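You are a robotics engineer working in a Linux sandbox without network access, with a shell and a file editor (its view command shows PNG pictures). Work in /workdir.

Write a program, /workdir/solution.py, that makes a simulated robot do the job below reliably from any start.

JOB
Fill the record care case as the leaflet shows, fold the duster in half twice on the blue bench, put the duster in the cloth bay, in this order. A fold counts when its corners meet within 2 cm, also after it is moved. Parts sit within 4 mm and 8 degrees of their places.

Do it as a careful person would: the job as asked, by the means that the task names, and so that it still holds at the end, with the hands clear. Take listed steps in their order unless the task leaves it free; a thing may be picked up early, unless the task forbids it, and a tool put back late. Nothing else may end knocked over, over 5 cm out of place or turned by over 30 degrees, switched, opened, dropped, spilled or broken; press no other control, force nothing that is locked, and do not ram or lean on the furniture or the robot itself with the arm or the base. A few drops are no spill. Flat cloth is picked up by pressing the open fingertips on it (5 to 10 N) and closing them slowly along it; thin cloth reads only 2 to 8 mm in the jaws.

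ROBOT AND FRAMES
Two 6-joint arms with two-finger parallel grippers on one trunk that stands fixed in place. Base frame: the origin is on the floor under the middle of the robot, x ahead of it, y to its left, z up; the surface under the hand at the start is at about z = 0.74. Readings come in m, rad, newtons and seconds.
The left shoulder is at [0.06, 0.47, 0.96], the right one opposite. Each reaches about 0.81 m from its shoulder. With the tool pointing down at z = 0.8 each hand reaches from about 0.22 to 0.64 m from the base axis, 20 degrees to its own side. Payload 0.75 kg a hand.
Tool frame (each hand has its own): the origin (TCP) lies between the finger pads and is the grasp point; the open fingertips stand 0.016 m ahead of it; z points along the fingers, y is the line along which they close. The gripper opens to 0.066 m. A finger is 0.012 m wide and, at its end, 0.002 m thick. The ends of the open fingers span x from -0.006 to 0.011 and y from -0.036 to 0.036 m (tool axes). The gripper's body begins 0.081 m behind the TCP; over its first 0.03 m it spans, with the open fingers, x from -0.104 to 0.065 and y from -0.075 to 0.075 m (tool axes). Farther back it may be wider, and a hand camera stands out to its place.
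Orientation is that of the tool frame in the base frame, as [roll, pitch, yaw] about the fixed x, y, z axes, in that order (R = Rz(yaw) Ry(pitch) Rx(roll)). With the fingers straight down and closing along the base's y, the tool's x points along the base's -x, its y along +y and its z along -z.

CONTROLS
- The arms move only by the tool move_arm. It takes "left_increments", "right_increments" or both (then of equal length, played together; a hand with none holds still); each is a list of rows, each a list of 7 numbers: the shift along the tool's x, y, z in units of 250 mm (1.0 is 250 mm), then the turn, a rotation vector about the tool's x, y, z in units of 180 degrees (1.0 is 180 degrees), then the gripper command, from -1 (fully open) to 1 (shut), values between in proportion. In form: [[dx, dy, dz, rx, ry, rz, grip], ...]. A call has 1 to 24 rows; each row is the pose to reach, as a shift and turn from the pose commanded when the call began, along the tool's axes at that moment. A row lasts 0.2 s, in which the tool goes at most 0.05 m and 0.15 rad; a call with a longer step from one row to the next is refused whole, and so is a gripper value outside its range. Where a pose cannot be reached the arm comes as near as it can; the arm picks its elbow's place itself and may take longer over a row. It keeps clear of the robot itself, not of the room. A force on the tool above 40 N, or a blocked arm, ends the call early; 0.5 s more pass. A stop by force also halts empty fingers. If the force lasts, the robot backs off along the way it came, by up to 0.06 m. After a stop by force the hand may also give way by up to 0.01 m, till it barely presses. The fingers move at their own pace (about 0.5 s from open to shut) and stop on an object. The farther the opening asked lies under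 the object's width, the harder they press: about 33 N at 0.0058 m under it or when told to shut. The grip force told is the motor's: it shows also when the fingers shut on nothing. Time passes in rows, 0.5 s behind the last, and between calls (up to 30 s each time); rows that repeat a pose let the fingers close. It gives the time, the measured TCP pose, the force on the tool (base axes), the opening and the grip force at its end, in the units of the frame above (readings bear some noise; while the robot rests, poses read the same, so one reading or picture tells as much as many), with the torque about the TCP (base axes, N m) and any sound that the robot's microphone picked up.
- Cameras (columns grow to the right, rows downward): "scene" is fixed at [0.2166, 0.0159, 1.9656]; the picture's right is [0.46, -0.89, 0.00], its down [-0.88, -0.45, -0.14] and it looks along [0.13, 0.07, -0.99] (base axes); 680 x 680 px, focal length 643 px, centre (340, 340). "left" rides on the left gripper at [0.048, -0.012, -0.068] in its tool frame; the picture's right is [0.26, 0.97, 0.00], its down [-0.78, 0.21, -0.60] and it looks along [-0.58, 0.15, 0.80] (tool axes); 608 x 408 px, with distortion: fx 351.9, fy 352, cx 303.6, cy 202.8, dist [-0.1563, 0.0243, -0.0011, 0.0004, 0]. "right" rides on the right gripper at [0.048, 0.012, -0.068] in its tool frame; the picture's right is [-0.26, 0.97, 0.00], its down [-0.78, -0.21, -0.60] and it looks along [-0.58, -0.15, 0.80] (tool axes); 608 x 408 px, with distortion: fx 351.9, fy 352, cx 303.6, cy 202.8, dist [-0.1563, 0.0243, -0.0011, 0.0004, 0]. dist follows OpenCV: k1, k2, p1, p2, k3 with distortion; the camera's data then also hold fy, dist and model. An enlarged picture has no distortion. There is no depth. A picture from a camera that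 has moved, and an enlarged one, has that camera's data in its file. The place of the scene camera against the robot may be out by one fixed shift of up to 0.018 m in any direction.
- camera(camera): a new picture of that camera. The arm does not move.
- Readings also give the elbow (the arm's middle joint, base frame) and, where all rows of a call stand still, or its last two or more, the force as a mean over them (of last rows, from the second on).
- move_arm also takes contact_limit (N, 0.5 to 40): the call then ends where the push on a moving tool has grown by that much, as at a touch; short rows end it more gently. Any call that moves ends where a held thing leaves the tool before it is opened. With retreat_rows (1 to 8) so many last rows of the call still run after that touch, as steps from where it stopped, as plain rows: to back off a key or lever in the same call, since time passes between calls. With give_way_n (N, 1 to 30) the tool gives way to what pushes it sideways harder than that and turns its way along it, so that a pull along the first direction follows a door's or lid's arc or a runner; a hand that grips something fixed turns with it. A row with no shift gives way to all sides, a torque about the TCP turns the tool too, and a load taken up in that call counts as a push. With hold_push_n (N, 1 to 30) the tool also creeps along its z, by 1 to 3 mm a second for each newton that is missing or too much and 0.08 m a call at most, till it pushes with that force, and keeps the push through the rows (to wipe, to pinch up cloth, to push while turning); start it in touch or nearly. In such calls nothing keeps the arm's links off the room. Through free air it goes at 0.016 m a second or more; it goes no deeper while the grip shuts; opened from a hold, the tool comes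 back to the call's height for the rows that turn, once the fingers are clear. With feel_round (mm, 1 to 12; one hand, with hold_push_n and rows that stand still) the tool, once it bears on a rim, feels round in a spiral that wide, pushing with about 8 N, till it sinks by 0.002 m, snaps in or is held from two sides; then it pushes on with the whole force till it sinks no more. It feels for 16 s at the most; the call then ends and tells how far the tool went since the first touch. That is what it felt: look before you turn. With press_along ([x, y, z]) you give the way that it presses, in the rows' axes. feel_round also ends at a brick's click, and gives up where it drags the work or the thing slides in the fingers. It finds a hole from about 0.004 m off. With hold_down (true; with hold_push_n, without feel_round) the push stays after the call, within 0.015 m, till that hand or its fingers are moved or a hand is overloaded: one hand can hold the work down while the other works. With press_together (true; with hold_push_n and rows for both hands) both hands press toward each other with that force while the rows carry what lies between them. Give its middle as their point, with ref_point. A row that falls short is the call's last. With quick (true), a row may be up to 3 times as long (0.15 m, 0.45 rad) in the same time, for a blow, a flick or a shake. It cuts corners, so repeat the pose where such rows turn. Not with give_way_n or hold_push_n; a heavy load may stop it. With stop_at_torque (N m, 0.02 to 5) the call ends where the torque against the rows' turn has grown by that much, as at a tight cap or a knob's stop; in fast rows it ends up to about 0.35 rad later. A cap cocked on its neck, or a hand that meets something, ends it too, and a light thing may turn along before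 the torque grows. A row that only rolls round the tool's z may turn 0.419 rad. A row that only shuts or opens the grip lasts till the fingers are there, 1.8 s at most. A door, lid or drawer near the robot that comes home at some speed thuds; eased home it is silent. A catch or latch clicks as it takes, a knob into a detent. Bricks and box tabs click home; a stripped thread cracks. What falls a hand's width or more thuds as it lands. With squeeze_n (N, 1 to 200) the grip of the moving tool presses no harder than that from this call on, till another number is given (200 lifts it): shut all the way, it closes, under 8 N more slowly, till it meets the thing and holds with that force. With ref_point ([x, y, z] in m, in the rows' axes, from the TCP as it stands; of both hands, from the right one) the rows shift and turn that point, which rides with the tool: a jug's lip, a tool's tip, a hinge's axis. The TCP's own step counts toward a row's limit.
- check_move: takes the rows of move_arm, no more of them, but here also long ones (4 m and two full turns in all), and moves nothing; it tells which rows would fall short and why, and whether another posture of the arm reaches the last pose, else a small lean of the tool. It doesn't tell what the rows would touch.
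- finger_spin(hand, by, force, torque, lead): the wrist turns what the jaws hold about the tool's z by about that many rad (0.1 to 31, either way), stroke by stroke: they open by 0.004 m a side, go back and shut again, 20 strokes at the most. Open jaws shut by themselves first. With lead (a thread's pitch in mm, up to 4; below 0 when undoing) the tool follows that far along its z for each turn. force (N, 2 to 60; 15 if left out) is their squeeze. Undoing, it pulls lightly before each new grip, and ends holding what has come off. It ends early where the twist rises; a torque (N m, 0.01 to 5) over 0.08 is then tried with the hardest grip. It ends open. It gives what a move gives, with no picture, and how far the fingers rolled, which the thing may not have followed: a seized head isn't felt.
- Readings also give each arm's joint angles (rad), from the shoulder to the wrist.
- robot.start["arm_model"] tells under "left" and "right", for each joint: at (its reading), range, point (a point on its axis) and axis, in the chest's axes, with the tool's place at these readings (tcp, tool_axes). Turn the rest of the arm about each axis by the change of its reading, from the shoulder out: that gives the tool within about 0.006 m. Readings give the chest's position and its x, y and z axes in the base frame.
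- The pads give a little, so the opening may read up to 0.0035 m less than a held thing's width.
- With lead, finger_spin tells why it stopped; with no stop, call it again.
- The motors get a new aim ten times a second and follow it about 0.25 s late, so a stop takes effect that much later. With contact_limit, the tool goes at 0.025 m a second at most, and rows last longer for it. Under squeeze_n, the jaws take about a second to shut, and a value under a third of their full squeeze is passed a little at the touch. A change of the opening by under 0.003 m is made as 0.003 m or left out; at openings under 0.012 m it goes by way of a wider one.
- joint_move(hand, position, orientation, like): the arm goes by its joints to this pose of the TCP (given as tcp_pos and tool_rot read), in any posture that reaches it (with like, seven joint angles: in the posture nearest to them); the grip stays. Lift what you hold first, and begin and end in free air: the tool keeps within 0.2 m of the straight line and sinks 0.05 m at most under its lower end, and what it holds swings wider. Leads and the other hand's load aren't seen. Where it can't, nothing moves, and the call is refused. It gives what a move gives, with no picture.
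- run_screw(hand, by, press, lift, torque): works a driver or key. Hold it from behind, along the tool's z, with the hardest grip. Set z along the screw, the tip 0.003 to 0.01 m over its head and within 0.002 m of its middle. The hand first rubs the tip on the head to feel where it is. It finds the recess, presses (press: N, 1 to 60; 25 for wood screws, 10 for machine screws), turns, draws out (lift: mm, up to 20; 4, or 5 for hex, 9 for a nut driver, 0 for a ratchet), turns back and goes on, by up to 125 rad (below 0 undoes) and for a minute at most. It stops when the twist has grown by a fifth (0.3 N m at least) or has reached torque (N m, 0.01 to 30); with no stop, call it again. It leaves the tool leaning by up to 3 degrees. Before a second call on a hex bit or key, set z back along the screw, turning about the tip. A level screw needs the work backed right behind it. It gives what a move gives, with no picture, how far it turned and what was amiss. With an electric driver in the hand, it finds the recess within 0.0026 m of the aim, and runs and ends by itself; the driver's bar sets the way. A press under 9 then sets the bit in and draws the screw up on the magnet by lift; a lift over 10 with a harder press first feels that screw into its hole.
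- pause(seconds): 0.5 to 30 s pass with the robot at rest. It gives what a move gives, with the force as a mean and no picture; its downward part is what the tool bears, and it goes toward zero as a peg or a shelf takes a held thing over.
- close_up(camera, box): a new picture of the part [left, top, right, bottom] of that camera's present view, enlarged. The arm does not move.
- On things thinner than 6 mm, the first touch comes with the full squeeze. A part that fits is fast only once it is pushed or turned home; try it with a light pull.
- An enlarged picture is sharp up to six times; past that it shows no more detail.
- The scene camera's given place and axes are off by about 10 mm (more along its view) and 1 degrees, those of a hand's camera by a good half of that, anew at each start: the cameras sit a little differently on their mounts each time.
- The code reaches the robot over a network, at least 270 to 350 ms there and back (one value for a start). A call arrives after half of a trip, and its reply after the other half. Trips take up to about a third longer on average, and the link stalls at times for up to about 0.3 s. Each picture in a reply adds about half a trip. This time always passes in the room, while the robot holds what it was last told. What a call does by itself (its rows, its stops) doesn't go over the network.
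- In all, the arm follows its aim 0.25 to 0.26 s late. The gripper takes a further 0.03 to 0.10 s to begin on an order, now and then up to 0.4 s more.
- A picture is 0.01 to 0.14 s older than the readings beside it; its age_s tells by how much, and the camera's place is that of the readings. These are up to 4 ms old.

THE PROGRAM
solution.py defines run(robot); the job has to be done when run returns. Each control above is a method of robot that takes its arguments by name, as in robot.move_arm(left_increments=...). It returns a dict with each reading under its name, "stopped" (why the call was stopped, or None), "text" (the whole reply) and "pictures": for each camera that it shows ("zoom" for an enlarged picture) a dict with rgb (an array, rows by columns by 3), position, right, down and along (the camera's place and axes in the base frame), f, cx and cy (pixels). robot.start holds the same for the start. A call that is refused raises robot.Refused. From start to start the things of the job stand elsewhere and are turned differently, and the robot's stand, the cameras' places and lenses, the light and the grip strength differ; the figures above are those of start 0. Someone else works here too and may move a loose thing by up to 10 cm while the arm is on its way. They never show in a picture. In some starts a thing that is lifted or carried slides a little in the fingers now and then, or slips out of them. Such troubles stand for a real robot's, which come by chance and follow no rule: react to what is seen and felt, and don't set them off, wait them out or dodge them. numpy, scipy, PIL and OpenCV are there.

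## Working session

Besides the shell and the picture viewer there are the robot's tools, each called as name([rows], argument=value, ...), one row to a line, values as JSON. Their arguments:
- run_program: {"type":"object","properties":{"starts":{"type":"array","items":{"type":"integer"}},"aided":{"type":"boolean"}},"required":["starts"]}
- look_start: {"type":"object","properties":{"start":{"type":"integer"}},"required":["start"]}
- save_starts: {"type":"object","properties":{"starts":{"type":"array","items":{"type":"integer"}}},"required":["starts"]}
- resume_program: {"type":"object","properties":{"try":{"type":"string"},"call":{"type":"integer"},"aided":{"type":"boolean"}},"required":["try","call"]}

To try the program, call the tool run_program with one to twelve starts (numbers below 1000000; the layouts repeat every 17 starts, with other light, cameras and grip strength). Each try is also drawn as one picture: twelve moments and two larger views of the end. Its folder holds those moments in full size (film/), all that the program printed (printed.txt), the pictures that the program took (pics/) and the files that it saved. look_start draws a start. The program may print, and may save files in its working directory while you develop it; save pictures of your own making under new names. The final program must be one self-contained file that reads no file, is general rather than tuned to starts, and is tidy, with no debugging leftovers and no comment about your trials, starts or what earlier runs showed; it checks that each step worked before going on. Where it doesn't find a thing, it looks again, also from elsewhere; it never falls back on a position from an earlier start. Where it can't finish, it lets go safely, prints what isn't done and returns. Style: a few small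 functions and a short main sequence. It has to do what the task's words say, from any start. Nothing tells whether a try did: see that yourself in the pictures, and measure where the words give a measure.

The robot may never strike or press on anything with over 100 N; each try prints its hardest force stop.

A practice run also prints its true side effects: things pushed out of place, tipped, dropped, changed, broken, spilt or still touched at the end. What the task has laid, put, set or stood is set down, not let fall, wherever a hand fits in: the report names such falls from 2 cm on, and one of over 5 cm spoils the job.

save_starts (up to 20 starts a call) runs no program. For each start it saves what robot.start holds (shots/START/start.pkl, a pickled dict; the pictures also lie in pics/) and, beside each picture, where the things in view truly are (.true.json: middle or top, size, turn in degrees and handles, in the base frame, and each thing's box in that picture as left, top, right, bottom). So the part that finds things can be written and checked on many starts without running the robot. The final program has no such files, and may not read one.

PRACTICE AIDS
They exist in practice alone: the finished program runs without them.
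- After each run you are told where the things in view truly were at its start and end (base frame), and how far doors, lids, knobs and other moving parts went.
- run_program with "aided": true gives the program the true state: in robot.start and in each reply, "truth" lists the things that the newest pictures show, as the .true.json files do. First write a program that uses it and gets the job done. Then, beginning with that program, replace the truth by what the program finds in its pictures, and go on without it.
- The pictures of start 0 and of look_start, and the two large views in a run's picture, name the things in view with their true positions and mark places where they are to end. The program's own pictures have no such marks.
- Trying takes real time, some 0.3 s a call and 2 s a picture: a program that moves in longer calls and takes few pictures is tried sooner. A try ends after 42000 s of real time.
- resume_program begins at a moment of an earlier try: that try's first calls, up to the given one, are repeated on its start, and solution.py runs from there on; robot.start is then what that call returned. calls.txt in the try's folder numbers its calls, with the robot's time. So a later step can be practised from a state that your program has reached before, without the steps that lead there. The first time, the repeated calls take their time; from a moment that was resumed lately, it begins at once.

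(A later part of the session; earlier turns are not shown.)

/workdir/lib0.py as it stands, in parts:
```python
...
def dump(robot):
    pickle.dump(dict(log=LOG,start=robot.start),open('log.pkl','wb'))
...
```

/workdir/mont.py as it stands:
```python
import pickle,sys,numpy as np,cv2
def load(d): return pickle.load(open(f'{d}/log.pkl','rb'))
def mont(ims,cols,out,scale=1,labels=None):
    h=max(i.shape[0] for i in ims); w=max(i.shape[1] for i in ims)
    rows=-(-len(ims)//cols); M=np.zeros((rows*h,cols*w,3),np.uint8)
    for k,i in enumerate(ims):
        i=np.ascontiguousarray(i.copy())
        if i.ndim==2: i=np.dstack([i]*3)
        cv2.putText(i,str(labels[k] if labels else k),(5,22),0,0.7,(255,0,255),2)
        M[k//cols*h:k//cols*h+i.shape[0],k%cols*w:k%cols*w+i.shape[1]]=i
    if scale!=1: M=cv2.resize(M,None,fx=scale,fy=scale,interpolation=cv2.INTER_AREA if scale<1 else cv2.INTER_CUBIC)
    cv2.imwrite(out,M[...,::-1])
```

View /workdir/v/a.png

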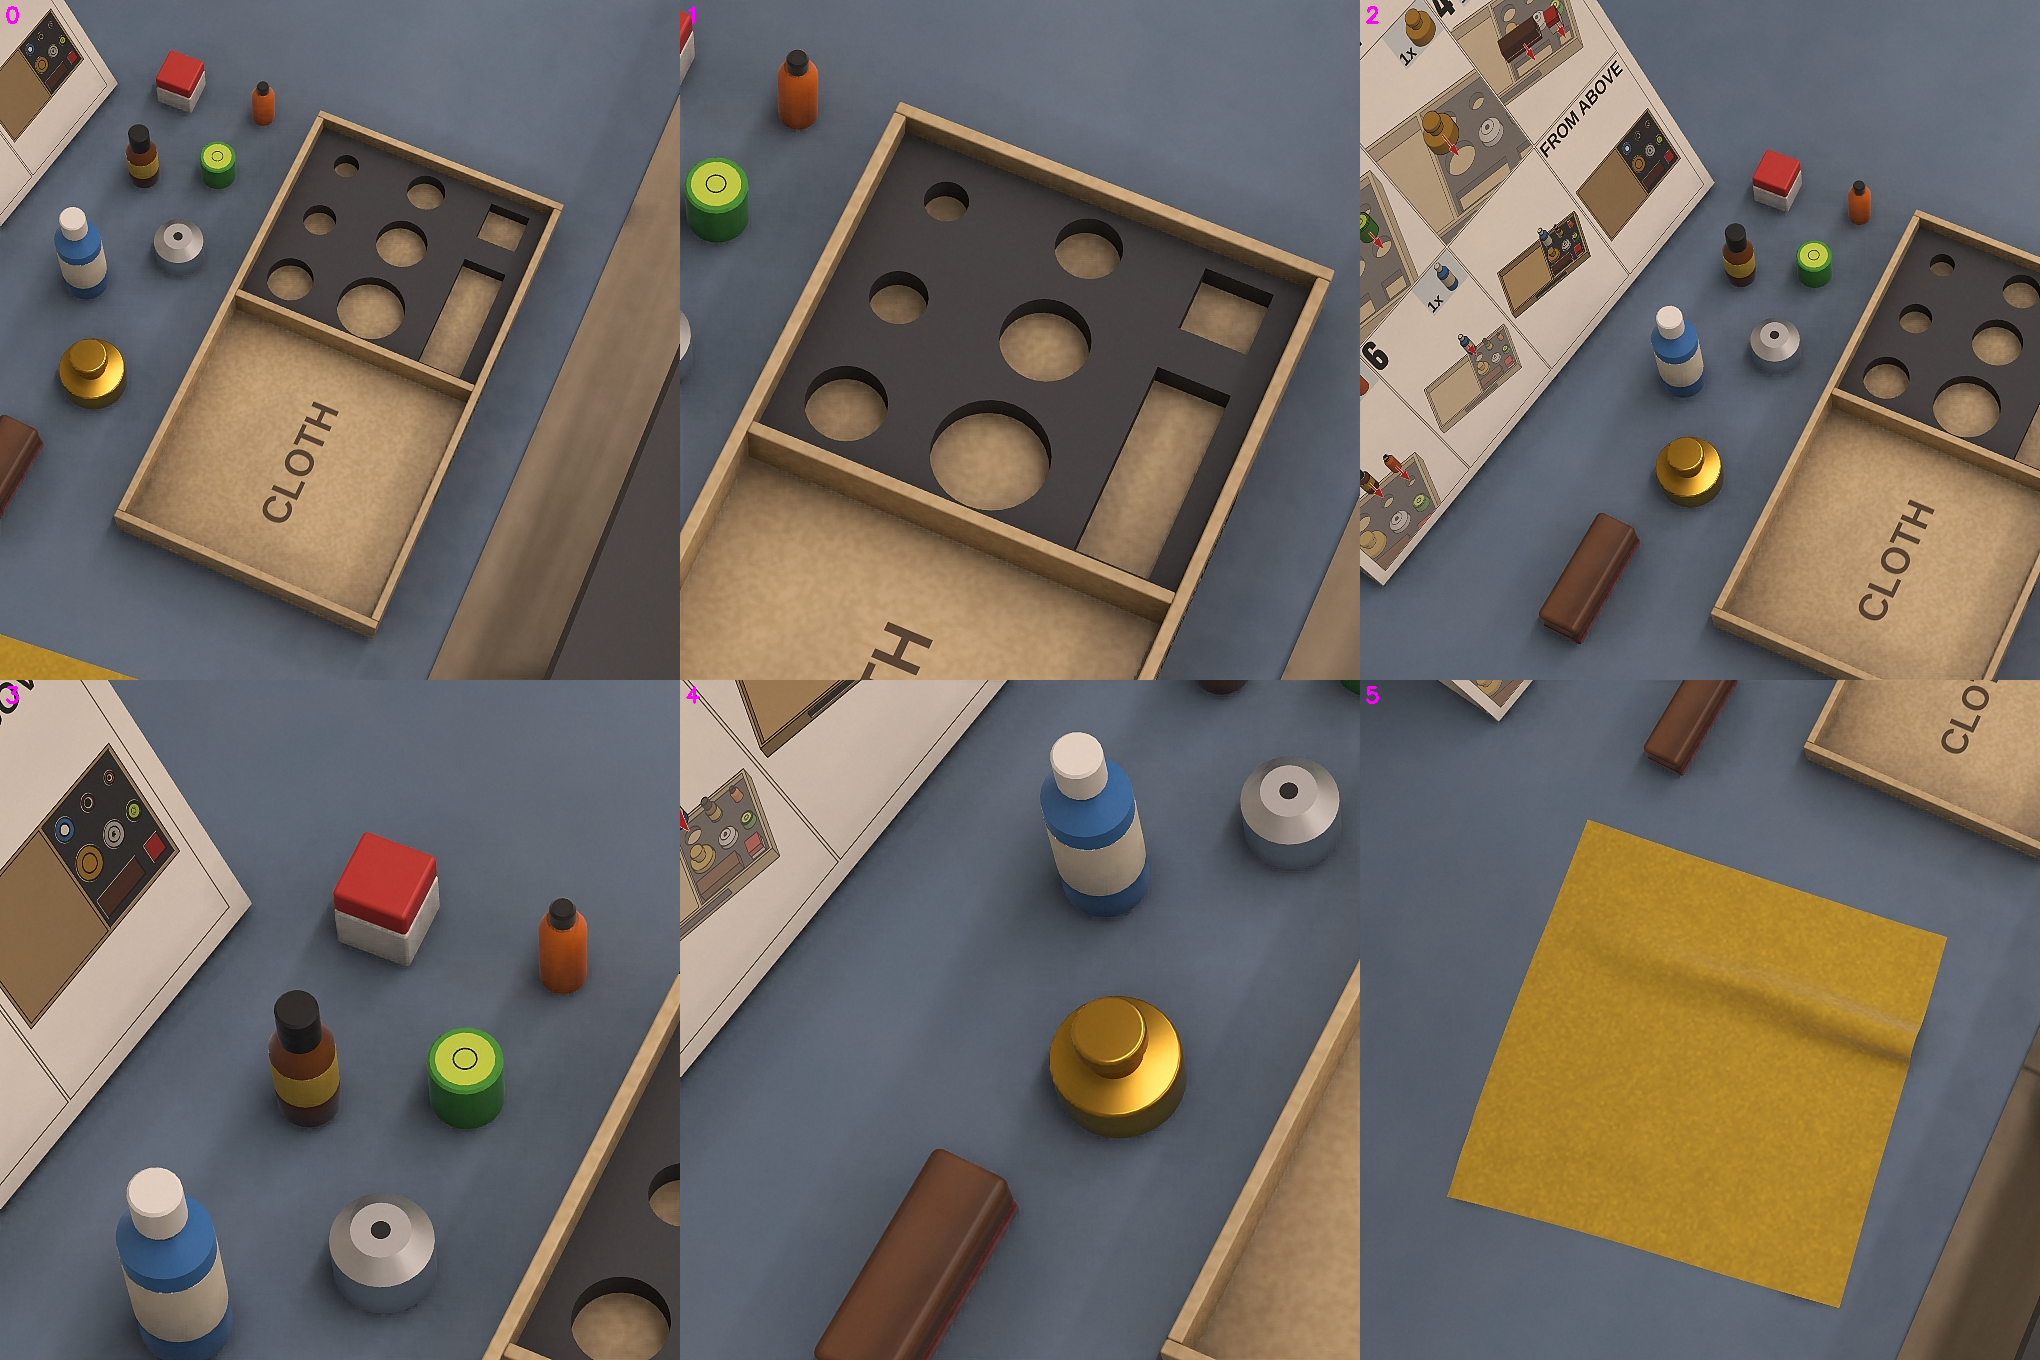

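View /workdir/v/b.png

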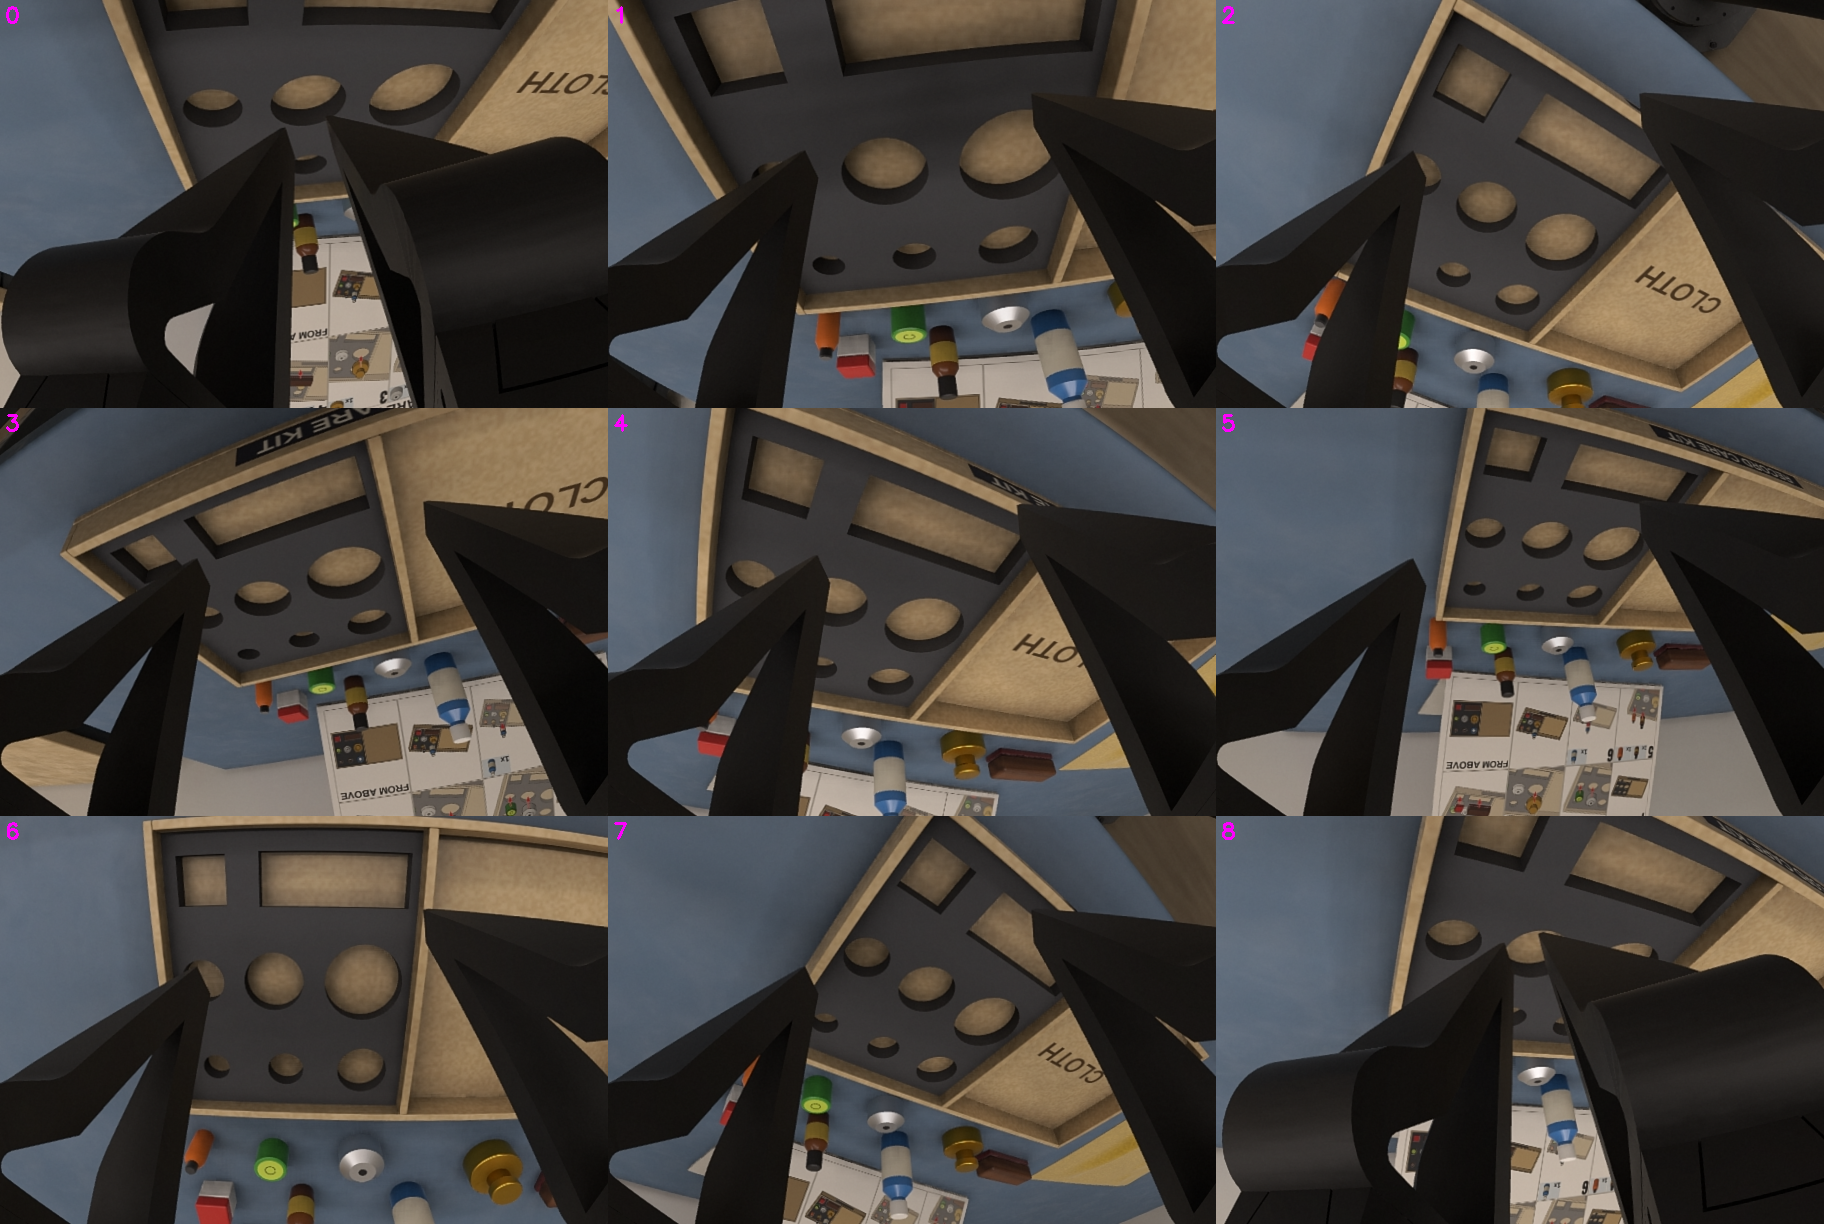

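```bash
cd /workdir
cat > vis0.py <<'EOF'
import numpy as np, cv2
from scipy.spatial.transform import Rotation as Rot
from scipy.optimize import least_squares
from scipy.ndimage import map_coordinates
class View:
    def __init__(s,pic):
        s.rgb=pic['rgb']; s.c=np.array(pic['position'],float)
        M=np.column_stack([pic['right'],pic['down'],pic['along']]); u,_,v=np.linalg.svd(M); s.R=u@v
        s.f=np.array([pic['f'],pic.get('fy',pic['f'])]); s.pp=np.array([pic['cx'],pic['cy']])-0.5
        s.dist=np.array(pic.get('dist',[0]*5),float)
    def project(s,X,c=None,R=None):
        d=(np.asarray(X)-(s.c if c is None else c))@(s.R if R is None else R)
        z=np.maximum(d[...,2],1e-3); x,y=d[...,0]/z,d[...,1]/z
        k1,k2,p1,p2,k3=s.dist; r2=np.minimum(x*x+y*y,2.5); g=1+r2*(k1+r2*(k2+r2*k3))
        return np.stack([x*g+2*p1*x*y+p2*(r2+2*x*x),y*g+p1*(r2+2*y*y)+2*p2*x*y],-1)*s.f+s.pp
    def rays(s,px):
        K=np.array([[s.f[0],0,s.pp[0]],[0,s.f[1],s.pp[1]],[0,0,1]])
        n=cv2.undistortPointsIter(np.asarray(px,float).reshape(-1,1,2),K,s.dist,None,None,(3,30,1e-8))[:,0]
        return np.c_[n,np.ones(len(n))]@s.R.T
    def onplane(s,px,z):
        d=s.rays(px); return s.c+d*((z-s.c[2])/d[:,2])[:,None]
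EOF
python3 -c "
from mont import *; from vis0 import *
L=load('runs/005_start3')['log']
v=View(L[0]['pic'])
px=np.array([[321,112],[563,206],[375,625],[115,513]])
print(v.onplane(px,0.77))
W=np.array([[0.1025,-0.185],[-0.1025,-0.185],[-0.1025,0.185],[0.1025,0.185]])
H,_=cv2.findHomography(v.onplane(px,0.77)[:,:2],W)
v=View(L[1]['pic'])
def m(p,z): return np.round(cv2.perspectiveTransform(v.onplane(np.array(p)-[680,0],z)[None,:,:2],H)[0],4)
print(m([[846,403],[898,297],[946,202],[990,455],[1045,340],[1089,248],[1157,367],[1230,396],[1146,578],[1076,550],[1206,268],[1274,295],[1246,353],[1180,327]],0.758))
print(m([[846,366],[846,441],[990,400],[990,510]],0.758))
"
```

```text
[[ 0.49115521 -0.32123672  0.77      ]
 [ 0.28857726 -0.3228427   0.77      ]
 [ 0.28798649  0.04167483  0.77      ]
 [ 0.49140057  0.043123    0.77      ]]
[[ 0.067  -0.0461]
 [ 0.0674 -0.1027]
 [ 0.0673 -0.155 ]
 [ 0.0005 -0.0488]
 [ 0.0006 -0.1097]
 [ 0.0007 -0.1597]
 [-0.0488 -0.1176]
 [-0.0828 -0.1175]
 [-0.0824 -0.0229]
 [-0.0504 -0.0227]
 [-0.0499 -0.1716]
 [-0.0821 -0.1714]
 [-0.0814 -0.1398]
 [-0.0505 -0.1398]]
[[ 0.0743 -0.0625]
 [ 0.0595 -0.0295]
 [ 0.0109 -0.0731]
 [-0.0098 -0.0249]]
```

```bash
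cd /workdir; cat > case0.py <<'EOF'
from vis0 import *
G=dict(foam=0.760,floor=0.746,top=0.770,
 wash=[0.067,-0.046,0.0185],fluid=[0.067,-0.103,0.0135],sbrush=[0.067,-0.155,0.0105],
 weight=[0,-0.049,0.0265],adapter=[0,-0.110,0.0205],level=[0,-0.160,0.0155],
 rbrush=[-0.066,-0.070,0.0175,0.0475],pod=[-0.066,-0.156,0.0165,0.0165],box=[0.1025,0.185,0.0955,0.178,-0.017,-0.010])
POCK=['wash','fluid','sbrush','weight','adapter','level','rbrush','pod']
def outline(g,n=36):
    if len(g)==3:
        a=(np.arange(n)+.5)*2*np.pi/n; N=np.c_[np.cos(a),np.sin(a)]; return np.array(g[:2])+g[2]*N,-N
    P,N=[],[]
    for ax in (0,1):
        for sg in (-1,1):
            m=10 if g[3-ax]<0.03 else 20
            t=np.linspace(-1,1,m)*(g[3-ax]-0.002); p=np.zeros((m,2)); p[:,ax]=sg*g[2+ax]; p[:,1-ax]=t
            nn=np.zeros((m,2)); nn[:,ax]=-sg; P.append(p+g[:2]); N.append(nn)
    return np.vstack(P),np.vstack(N)
def depth_in(g,P):
    d=P[:,:2]-g[:2]
    return g[2]-np.hypot(*d.T) if len(g)==3 else np.minimum(g[2]-abs(d[:,0]),g[3]-abs(d[:,1]))
def along(c,X,z): return c+(X-c)*((z-c[2])/(X[:,2]-c[2]))[:,None]
def edges(G,c):
    """points, direction to the bright side, visible"""
    X,N,V=[],[],[]
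    b=G['box']; tray=[0,(-b[3]+b[4])/2,b[2],(b[3]+b[4])/2]
    def add(p,n,z,vis): X.append(np.c_[p,np.full(len(p),z)]); N.append(np.c_[n,np.zeros(len(p))]); V.append(vis(X[-1]))
    inside=lambda x: depth_in(tray,along(c,x,G['top']))>0.001
    for k in POCK:
        g=G[k]; p,n=outline(g)
        add(p,n,G['foam'],lambda x:(depth_in(g,along(c,x,G['floor']))>0.001)&inside(x))
        add(p,n,G['floor'],lambda x:(depth_in(g,along(c,x,G['foam']))>0.001)&inside(x))
        add(p,-n,G['foam'],lambda x:(depth_in(g,along(c,x,G['floor']))<-0.003)&inside(x))
    p,n=outline([0,0,b[0],b[1]]); add(p,n,G['top'],lambda x:((c-x)[:,:2]*n).sum(1)>0.005)
    p,n=outline(tray)
    add(p,-n,G['top'],lambda x:((c-x)[:,:2]*n).sum(1)<-0.005)
    add(p,-n,G['foam'],lambda x:((c-x)[:,:2]*n).sum(1)>0.005)
    return np.vstack(X),np.vstack(N),np.concatenate(V)
def finger_mask(rgb):
    g=cv2.GaussianBlur(rgb.max(2),(0,0),1.5)
    return g
def search(img,px,nrm,rng,thr):
    t=np.arange(-rng-1,rng+1.01,0.5); tan=np.c_[-nrm[:,1],nrm[:,0]]
    prof=0
    for o in (-1,0,1):
        q=px[:,None]+t[None,:,None]*nrm[:,None]+o*tan[:,None]
        prof=prof+map_coordinates(img,[q[...,1],q[...,0]],order=1,mode='nearest')/3
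    g=prof[:,2:]-prof[:,:-2]; t=t[1:-1]
    i=np.clip(g.argmax(1),1,len(t)-2); r=np.arange(len(i)); a,b,c=g[r,i-1],g[r,i],g[r,i+1]
    off=t[i]+0.5*np.clip(0.5*(a-c)/np.minimum(a-2*b+c,-1e-6),-1,1)
    h,w=img.shape
    ok=(b>thr)&(b>=a)&(b>=c)&(px[:,0]>3)&(px[:,0]<w-4)&(px[:,1]>3)&(px[:,1]<h-4)
    return px+off[:,None]*nrm,ok,b
def normals(v,X,N,c,R):
    T=np.cross(N,[0,0,1.]); px=v.project(X,c,R); t=v.project(X+1e-4*T,c,R)-px; n=np.c_[-t[:,1],t[:,0]]; n/=np.linalg.norm(n,axis=1,keepdims=True)+1e-12
    n*=np.sign(((v.project(X+1e-4*N,c,R)-px)*n).sum(1))[:,None]; return px,n
def measure(v,G,c,R,rng):
    X,N,V=edges(G,c); px,n=normals(v,X,N,c,R)
    img=cv2.GaussianBlur(v.rgb[...,0].astype(np.float32),(0,0),0.8)
    m,ok,b=search(img,px,n,rng,2.0); ok&=V&(((X-c)@R[:,2])>0.03)
    return ok,m,n,X,b
def fit(v,G,c,R,ranges=(10,6,4,2.5,1.5)):
    for rng in ranges:
        ok,m,n,X,b=measure(v,G,c,R,rng); ok&=b>(8 if rng>3 else 2)
        def res(x): return np.r_[((v.project(X[ok],c+x[:3],Rot.from_rotvec(x[3:]).as_matrix()@R)-m[ok])*n[ok]).sum(1),x*[10,10,10,10,10,10]]
        s=least_squares(res,np.zeros(6),loss='cauchy',f_scale=rng/5,x_scale=0.01); c=c+s.x[:3]; R=Rot.from_rotvec(s.x[3:]).as_matrix()@R
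    return c,R,(abs(s.fun[:-6])<0.7).sum(),np.median(abs(s.fun[:-6]))
def template(G,res):
    xs=np.arange(-0.11,0.11,res); ys=np.arange(-0.195,0.05,res); P=np.stack(np.meshgrid(xs,ys,indexing='ij'),-1).reshape(-1,2)
    b=G['box']; T=np.where(depth_in([0,0,b[0],b[1]],P)>0,1.,0); T[depth_in([0,(-b[3]+b[4])/2,b[2],(b[3]+b[4])/2],P)>0]=0
    for k in POCK: T[depth_in(G[k],P)>0.002]=1
    return P,T
def coarse(v,G,c,R,span=0.06):
    f=v.rgb.astype(np.float32); tan=((f[...,0]-f[...,2])/(f.sum(2)+30)>0.06)&(f[...,0]>75); dark=cv2.GaussianBlur(f.max(2),(0,0),2)<42
    img=cv2.GaussianBlur(np.where(dark,0,np.where(tan,1,-1)).astype(np.float32),(0,0),2)
    P,T=template(G,0.005); X=np.c_[P,np.full(len(P),0.757)]; T=2*T-1; best=(-1e9,)
    for a in np.radians([-6,-3,0,3,6]):
      for dx in np.arange(-span,span+1e-6,0.006):
        for dy in np.arange(-span,span+1e-6,0.006):
            Ra=Rot.from_rotvec([0,0,a]).as_matrix(); c2=Ra@(c-[0,-0.1,0])+[dx,dy-0.1,0]; px=np.round(v.project(X,c2,Ra@R)).astype(int)
            ok=(px>=0).all(1)&(px[:,0]<img.shape[1])&(px[:,1]<img.shape[0]); sc=img[px[ok,1],px[ok,0]]@T[ok]
            if sc>best[0]: best=(sc,c2,Ra@R)
    return best[1:]
def draw(v,G,c,R):
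    X,N,V=edges(G,c); im=np.ascontiguousarray(v.rgb.copy())
    for p in v.project(X[V],c,R): cv2.circle(im,tuple(np.clip(np.round(p*16),-1e5,1e5).astype(int).tolist()),12,(0,255,0),-1,cv2.LINE_AA,4)
    return im
EOF
cat > t1.py <<'EOF'
from mont import *; from case0 import *
out={}
for st in (0,3,7):
    D=load(f'runs/005_start{st}'); L=D['log']; o=np.array([0.4,-0.355 if st==7 else -0.155,0]); ims=[]
    for i,l in enumerate(L):
        if l['tag'] not in ('case','foam','cal'): continue
        v=View(l['pic']); c,R=coarse(v,G,v.c-o,v.R); c,R,n,e=fit(v,G,c,R)
        out[st,i]=(c,R,n,e); ims.append(draw(v,G,c,R))
        print(st,i,n,round(e,2),np.round((c+o-v.c)*1000,1),np.round(np.degrees(Rot.from_matrix(R@v.R.T).as_rotvec()),2))
    mont(ims[2:14],4,f'v/a{st}.png',0.7)
pickle.dump(out,open('fit1.pkl','wb'))
EOF
time python3 t1.py
```

```text
0 0 265 0.48 [ 1.5 36.1  3.5] [-1.2   1.06  0.45]
0 1 157 0.58 [37.2 45.3 -0.8] [-1.67  2.63  0.2 ]
0 6 90 0.28 [-2. 18.  1.] [ 3.46 -0.18  0.11]
0 7 141 0.73 [ 0.2 12.5  7.9] [ 0.7  -1.39 -1.96]
0 8 230 0.54 [ 1.9 10.3  8.9] [-1.39 -1.7  -2.64]
0 9 105 0.6 [15.5  9.1  1.9] [ 2.43 -1.63 -1.12]
0 10 200 0.6 [-1.2 11.5  9.4] [ 0.02 -1.03 -2.13]
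0 11 248 0.59 [ 2.1  4.9 16.5] [ 0.73  0.13 -1.89]
0 12 217 0.5 [0.1 8.  3. ] [-2.36 -3.48 -3.26]
0 13 247 0.5 [ 4.3  4.4 11.8] [-0.9  -0.04 -2.12]
0 14 130 0.42 [-1.7  8.3  8.4] [ 1.17 -0.09 -1.51]
0 15 232 0.58 [-2.5  0.7 11.9] [-1.64  1.61 -1.69]
0 16 98 0.51 [ 16.9  12.9 -12.2] [ 1.47 -2.26 -1.2 ]
0 17 195 0.45 [-1.9 13.   7.8] [-2.5  -3.26 -2.84]
0 18 240 0.5 [ 3.3 14.6  9.7] [ 1.63 -3.66 -3.25]
0 19 288 0.46 [ 3.2 11.3  9. ] [-1.73 -2.43 -3.18]
0 20 278 0.55 [3.9 8.6 8.4] [-0.62 -2.33 -3.02]
0 21 191 0.44 [ 3.3 10.7  7.2] [-0.2  -1.69 -2.54]
0 22 229 0.5 [3.6 5.3 9.8] [ 0.15 -1.75 -2.93]
0 23 228 0.54 [-5.4 18.5 12.7] [ 3.72 -1.43 -0.68]
0 24 183 0.57 [-2.   8.3 12.2] [ 0.18  0.32 -1.59]
0 25 275 0.57 [ 3.2  8.7 11.1] [ 0.89 -1.99 -2.58]
0 26 89 0.34 [17.2  7.9  2.4] [-2.19  2.27 -2.5 ]
0 27 262 0.58 [-3.7  5.   9.6] [-2.8   1.   -2.84]
0 28 92 0.49 [10.9  1.8  4.2] [ 3.54  2.57 -0.63]
0 29 112 0.51 [ 15.4  20.1 -12.8] [ 1.93 -3.26 -2.26]
3 0 242 0.48 [ 23.4  14.3 -14.6] [-1.61  0.43 -0.54]
3 1 183 0.53 [ 3.7 -7.8 27.7] [ 0.24 -0.25 -0.25]
3 6 98 0.34 [ 4.3 -7.6 -3. ] [ 2.21 -1.61 -1.98]
3 7 173 0.39 [ 3.4 -3.  16.1] [ 0.89  2.88 -2.77]
3 8 223 0.58 [ 4.5 -1.3 16.1] [ 0.63  2.5  -2.32]
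3 9 222 0.57 [ 0.2  0.3 16.2] [ 0.35  2.6  -3.23]
3 10 189 0.56 [ 2.4 -2.7 16.8] [ 0.56  2.63 -2.55]
3 11 269 0.51 [ 2.4 -7.6 19.9] [ 1.47  3.06 -1.84]
3 12 219 0.47 [ 5.4 -4.3 15. ] [ 1.67  2.1  -1.74]
3 13 240 0.59 [ 6.2 -5.5 16. ] [ 1.34  2.62 -1.83]
3 14 87 0.62 [-0.6  3.5  3.3] [-1.31 -0.96 -2.89]
3 15 230 0.57 [ 4.6 -7.8 15.7] [ 1.53  1.6  -1.6 ]
3 16 226 0.56 [ 0.3 -6.8 18.8] [ 0.85  2.81 -2.29]
3 17 201 0.42 [ 3.1  0.9 15.2] [ 0.22  1.74 -2.04]
3 18 250 0.51 [ 1.7  0.1 14.5] [ 0.53  2.82 -2.16]
3 19 258 0.44 [ 5.9  0.5 17.8] [ 0.52  2.81 -2.  ]
3 20 295 0.54 [ 4.7 -2.7 18.9] [ 1.18  2.98 -2.07]
3 21 212 0.43 [ 4.7 -2.6 16.5] [ 1.12  2.96 -2.61]
3 22 215 0.38 [ 6.7 -2.3 22.2] [ 0.96  3.6  -1.98]
3 23 201 0.53 [-2.6 -1.8 13.2] [ 0.17  1.82 -3.15]
3 24 202 0.5 [ 2.4 -6.4 17.7] [ 0.9   2.79 -2.26]
3 25 289 0.52 [ 1.7 -4.7 18. ] [ 1.35  2.87 -1.96]
3 26 103 0.49 [ 1.4 -7.5  5.9] [ 1.9   0.2  -1.51]
3 27 278 0.55 [ 2.7 -1.6 14.1] [ 1.2   0.82 -1.82]
3 28 199 0.39 [ 4.6 -4.8 16.8] [ 1.02  3.   -2.36]
3 29 215 0.63 [-0.2 -4.3 16.1] [ 0.38  2.35 -2.66]
7 0 241 0.4 [47.  17.3  9.9] [-2.5   1.54 -0.14]
7 1 184 0.5 [-17.2  -7.9   6.7] [-1.17 -1.74  0.02]
7 6 162 0.34 [-8.4 -5.1  7.3] [ 0.33 -0.14 -4.6 ]
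7 7 175 0.46 [0.8 0.6 9.2] [ 1.   -0.57 -4.12]
7 8 231 0.53 [0.6 0.  9.6] [ 0.57 -0.77 -3.67]
7 9 207 0.61 [-2.5  7.   9.6] [ 2.07 -0.45 -3.67]
7 10 183 0.63 [-1.3 -0.6  9.9] [ 0.66 -0.65 -3.96]
7 11 251 0.56 [-0.4 -8.1 14.7] [ 0.87  0.4  -3.73]
7 12 216 0.5 [-1.3 -0.9  5.8] [ 1.02 -1.75 -3.35]
7 13 247 0.52 [ 3.2 -6.2 10.5] [ 0.9  -0.02 -3.35]
7 14 130 0.63 [-2.  -5.8 10.4] [ 0.1   0.39 -4.09]
7 15 221 0.63 [-2.1 -8.8 10. ] [ 0.09  0.5  -3.52]
7 16 109 0.52 [16.8 -7.6 -5.1] [ 1.47 -0.48 -2.16]
7 17 203 0.44 [-2.3  2.3  7.3] [ 0.51 -1.83 -3.27]
7 18 232 0.56 [-1.2  7.7  7.5] [ 1.82 -0.27 -3.21]
7 19 261 0.51 [1.8 2.9 9.7] [ 0.69 -0.84 -3.44]
7 20 277 0.59 [1.  0.6 9.4] [ 1.21 -0.93 -3.57]
7 21 194 0.42 [1.7 1.2 8.8] [ 0.89 -0.68 -4.05]
7 22 229 0.54 [ 1.8  0.5 11.3] [ 0.91 -0.74 -3.4 ]
7 23 218 0.53 [-7.5  6.   8.1] [ 2.67  0.29 -3.  ]
7 24 67 0.56 [ 27.2  10.  -11.9] [ 1.67 -2.65 -4.25]
7 25 241 0.62 [-0.8  5.4 13.8] [ 2.56 -0.08 -3.07]
7 26 128 0.51 [ 2.7 -0.8  7.8] [ 0.73 -0.7  -4.12]
7 27 272 0.58 [-7.4 -5.7 15.3] [ 0.41 -0.38 -3.81]
7 28 94 0.42 [ 2.4 -8.5 -9.7] [ 4.33 -4.49 -1.65]
7 29 222 0.49 [-5.2  7.6  9. ] [ 2.44  0.33 -3.27]
real	0m38.090s
user	0m36.982s
sys	0m0.224s
```

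View /workdir/v/a0.png

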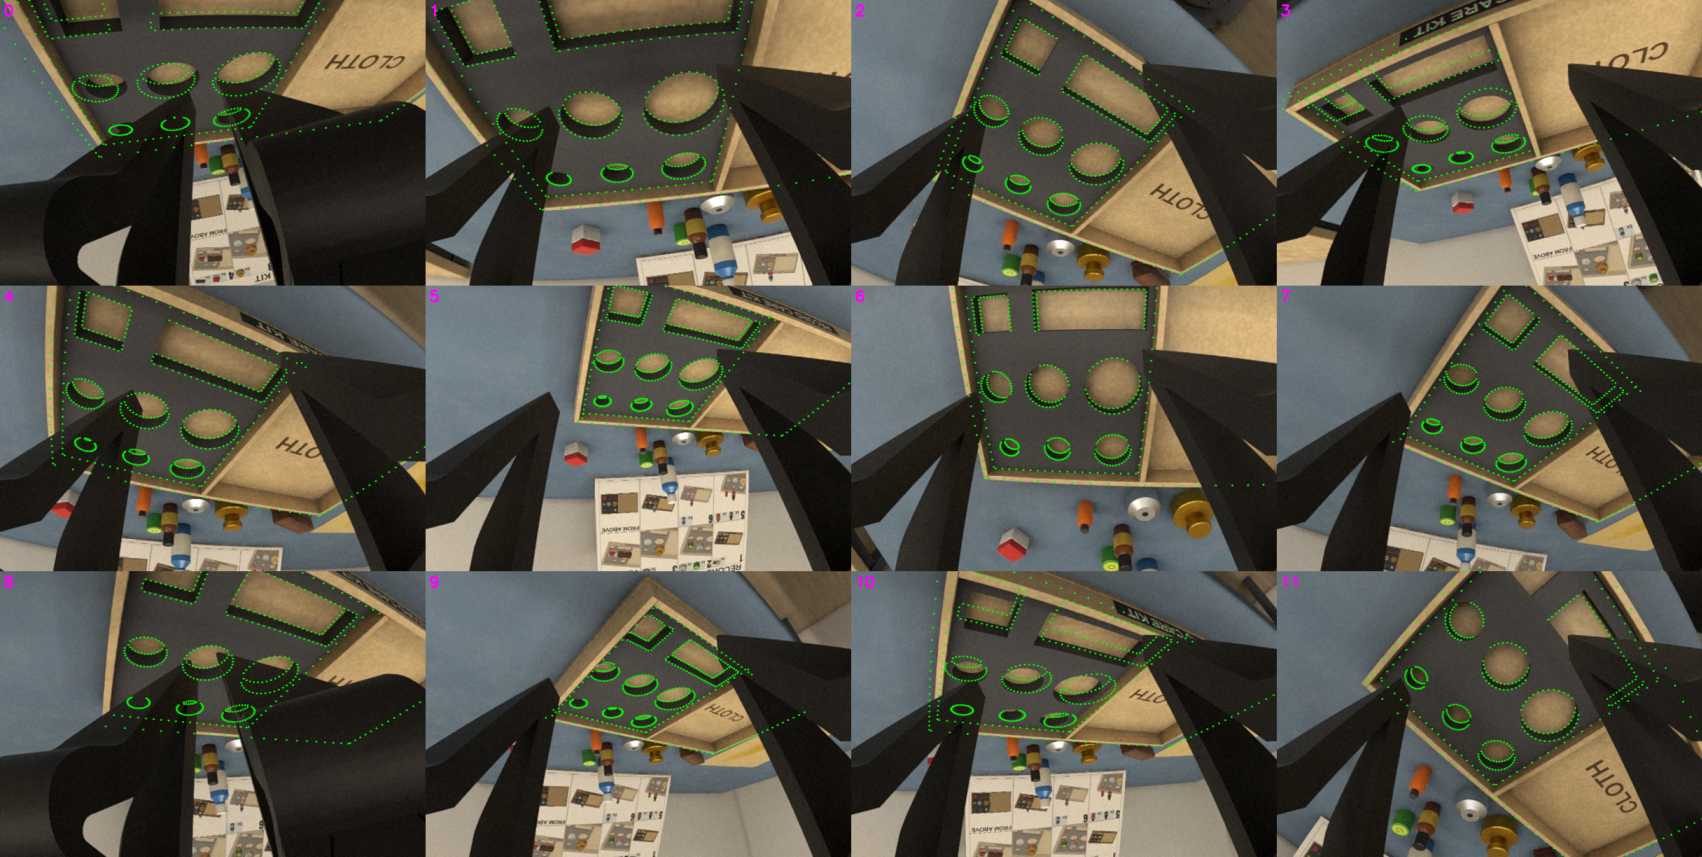

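```bash
cd /workdir; cat > t2.py <<'EOF'
from mont import *; import case0; from case0 import *
import copy
F=pickle.load(open('fit1.pkl','rb')); views={}
for st in (0,3,7):
    L=load(f'runs/005_start{st}')['log']
    for (s,i),(c,R,n,e) in F.items():
        if s==st and (n>188 or i<2): views[s,i]=[View(L[i]['pic']),c,R]
keys=list(views)
def pack(G): return np.r_[G['foam'],G['floor'],np.concatenate([G[k] for k in POCK]),G['box'][2:5]]
def unpack(x):
    H=copy.deepcopy(G); H['foam'],H['floor']=x[:2]; j=2
    for k in POCK: n=len(G[k]); H[k]=list(x[j:j+n]); j+=n
    H['box'][2:5]=x[j:j+3]; return H
x=pack(G)
for it,rng in enumerate((5,4,3,2.5,2,1.5,1.5,1.5)):
    H=unpack(x); A=np.zeros((len(x),len(x))); b=np.zeros(len(x)); blocks=[]; allr=[]
    X0=edges(H,np.zeros(3)+[0,0,1])[0]; dX=[(edges(unpack(x+1e-6*e),np.zeros(3)+[0,0,1])[0]-X0)/1e-6 for e in np.eye(len(x))]
    for k in keys:
        v,c,R=views[k]; ok,m,n,X,bb=measure(v,H,c,R,rng)
        f=lambda X,c,R:((v.project(X[ok],c,R)-m[ok])*n[ok]).sum(1)
        r=f(X,c,R); Jg=np.stack([(f(X+1e-6*d,c,R)-r)/1e-6 for d in dX],1)
        Jp=np.stack([(f(X,c+1e-6*e[:3],Rot.from_rotvec(1e-6*e[3:]).as_matrix()@R)-r)/1e-6 for e in np.eye(6)],1)
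        w=np.minimum(bb[ok]/10,1)/(1+(r/(rng/4))**2); P=np.linalg.inv(Jp.T@(w[:,None]*Jp)+np.eye(6)*10); C=Jg.T@(w[:,None]*Jp)
        A+=Jg.T@(w[:,None]*Jg)-C@P@C.T; gp=Jp.T@(w*r); b+=Jg.T@(w*r)-C@P@gp; blocks.append((P,C,gp)); allr.append(r)
    dx=-np.linalg.solve(A+np.eye(len(x))*1e3,b); x=x+dx
    for k,(P,C,gp) in zip(keys,blocks):
        d=-P@(gp+C.T@dx); views[k][1]=views[k][1]+d[:3]; views[k][2]=Rot.from_rotvec(d[3:]).as_matrix()@views[k][2]
    print(it,np.median(abs(np.concatenate(allr))),len(np.concatenate(allr)))
H=unpack(x)
for k,v in H.items(): print(k,np.round(np.array(v)*1000,2))
pickle.dump((H,{k:v[1:] for k,v in views.items()}),open('fit2.pkl','wb'))
mont([draw(views[k][0],H,*views[k][1:]) for k in [(3,1),(3,8),(3,21),(0,17)]],2,'v/a.png')
for k in keys:
    if k[1]<2: v,c,R=views[k]; print(k,np.round((c+[0.4,-0.355 if k[0]==7 else -0.155,0]-v.c)*1000,1),np.round(np.degrees(Rot.from_matrix(R@v.R.T).as_rotvec()),2))
EOF
time python3 t2.py
```

```text
0 0.6464689522865124 24442
1 0.13310415297548644 24342
2 0.08437810092972617 24245
3 0.08187968656207233 24278
4 0.08077947795230919 24269
5 0.08009345084300992 24318
6 0.07958258315788785 24318
7 0.07940077036413448 24320
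foam 758.23
floor 746.53
top 770.0
wash [ 66.09 -46.06  17.84]
fluid [  66.11 -102.09   12.82]
sbrush [  66.14 -154.11    9.79]
weight [  0.06 -49.06  25.85]
adapter [ 7.0000e-02 -1.0908e+02  1.9850e+01]
level [ 7.0000e-02 -1.5811e+02  1.4860e+01]
rbrush [-65.97 -70.06  16.98  47.  ]
pod [ -65.95 -154.11   15.97   15.97]
box [102.5  185.    96.67 179.24 -16.95 -10.  ]
(0, 0) [ 5.4 10.4  0.9] [-0.04  1.19  0.46]
(0, 1) [7.4 8.9 2. ] [0.03 1.28 0.45]
(3, 0) [ 7.8 -9.3 -0.1] [-0.24 -0.21 -0.26]
(3, 1) [ 7.3 -9.4 -0. ] [-0.24 -0.23 -0.25]
(7, 0) [ 15.2 -15.5   8.5] [-0.79 -0.07 -0.02]
(7, 1) [ 16.  -17.    9.4] [-0.71 -0.03 -0.02]
real	0m4.932s
user	0m4.761s
sys	0m0.170s
```

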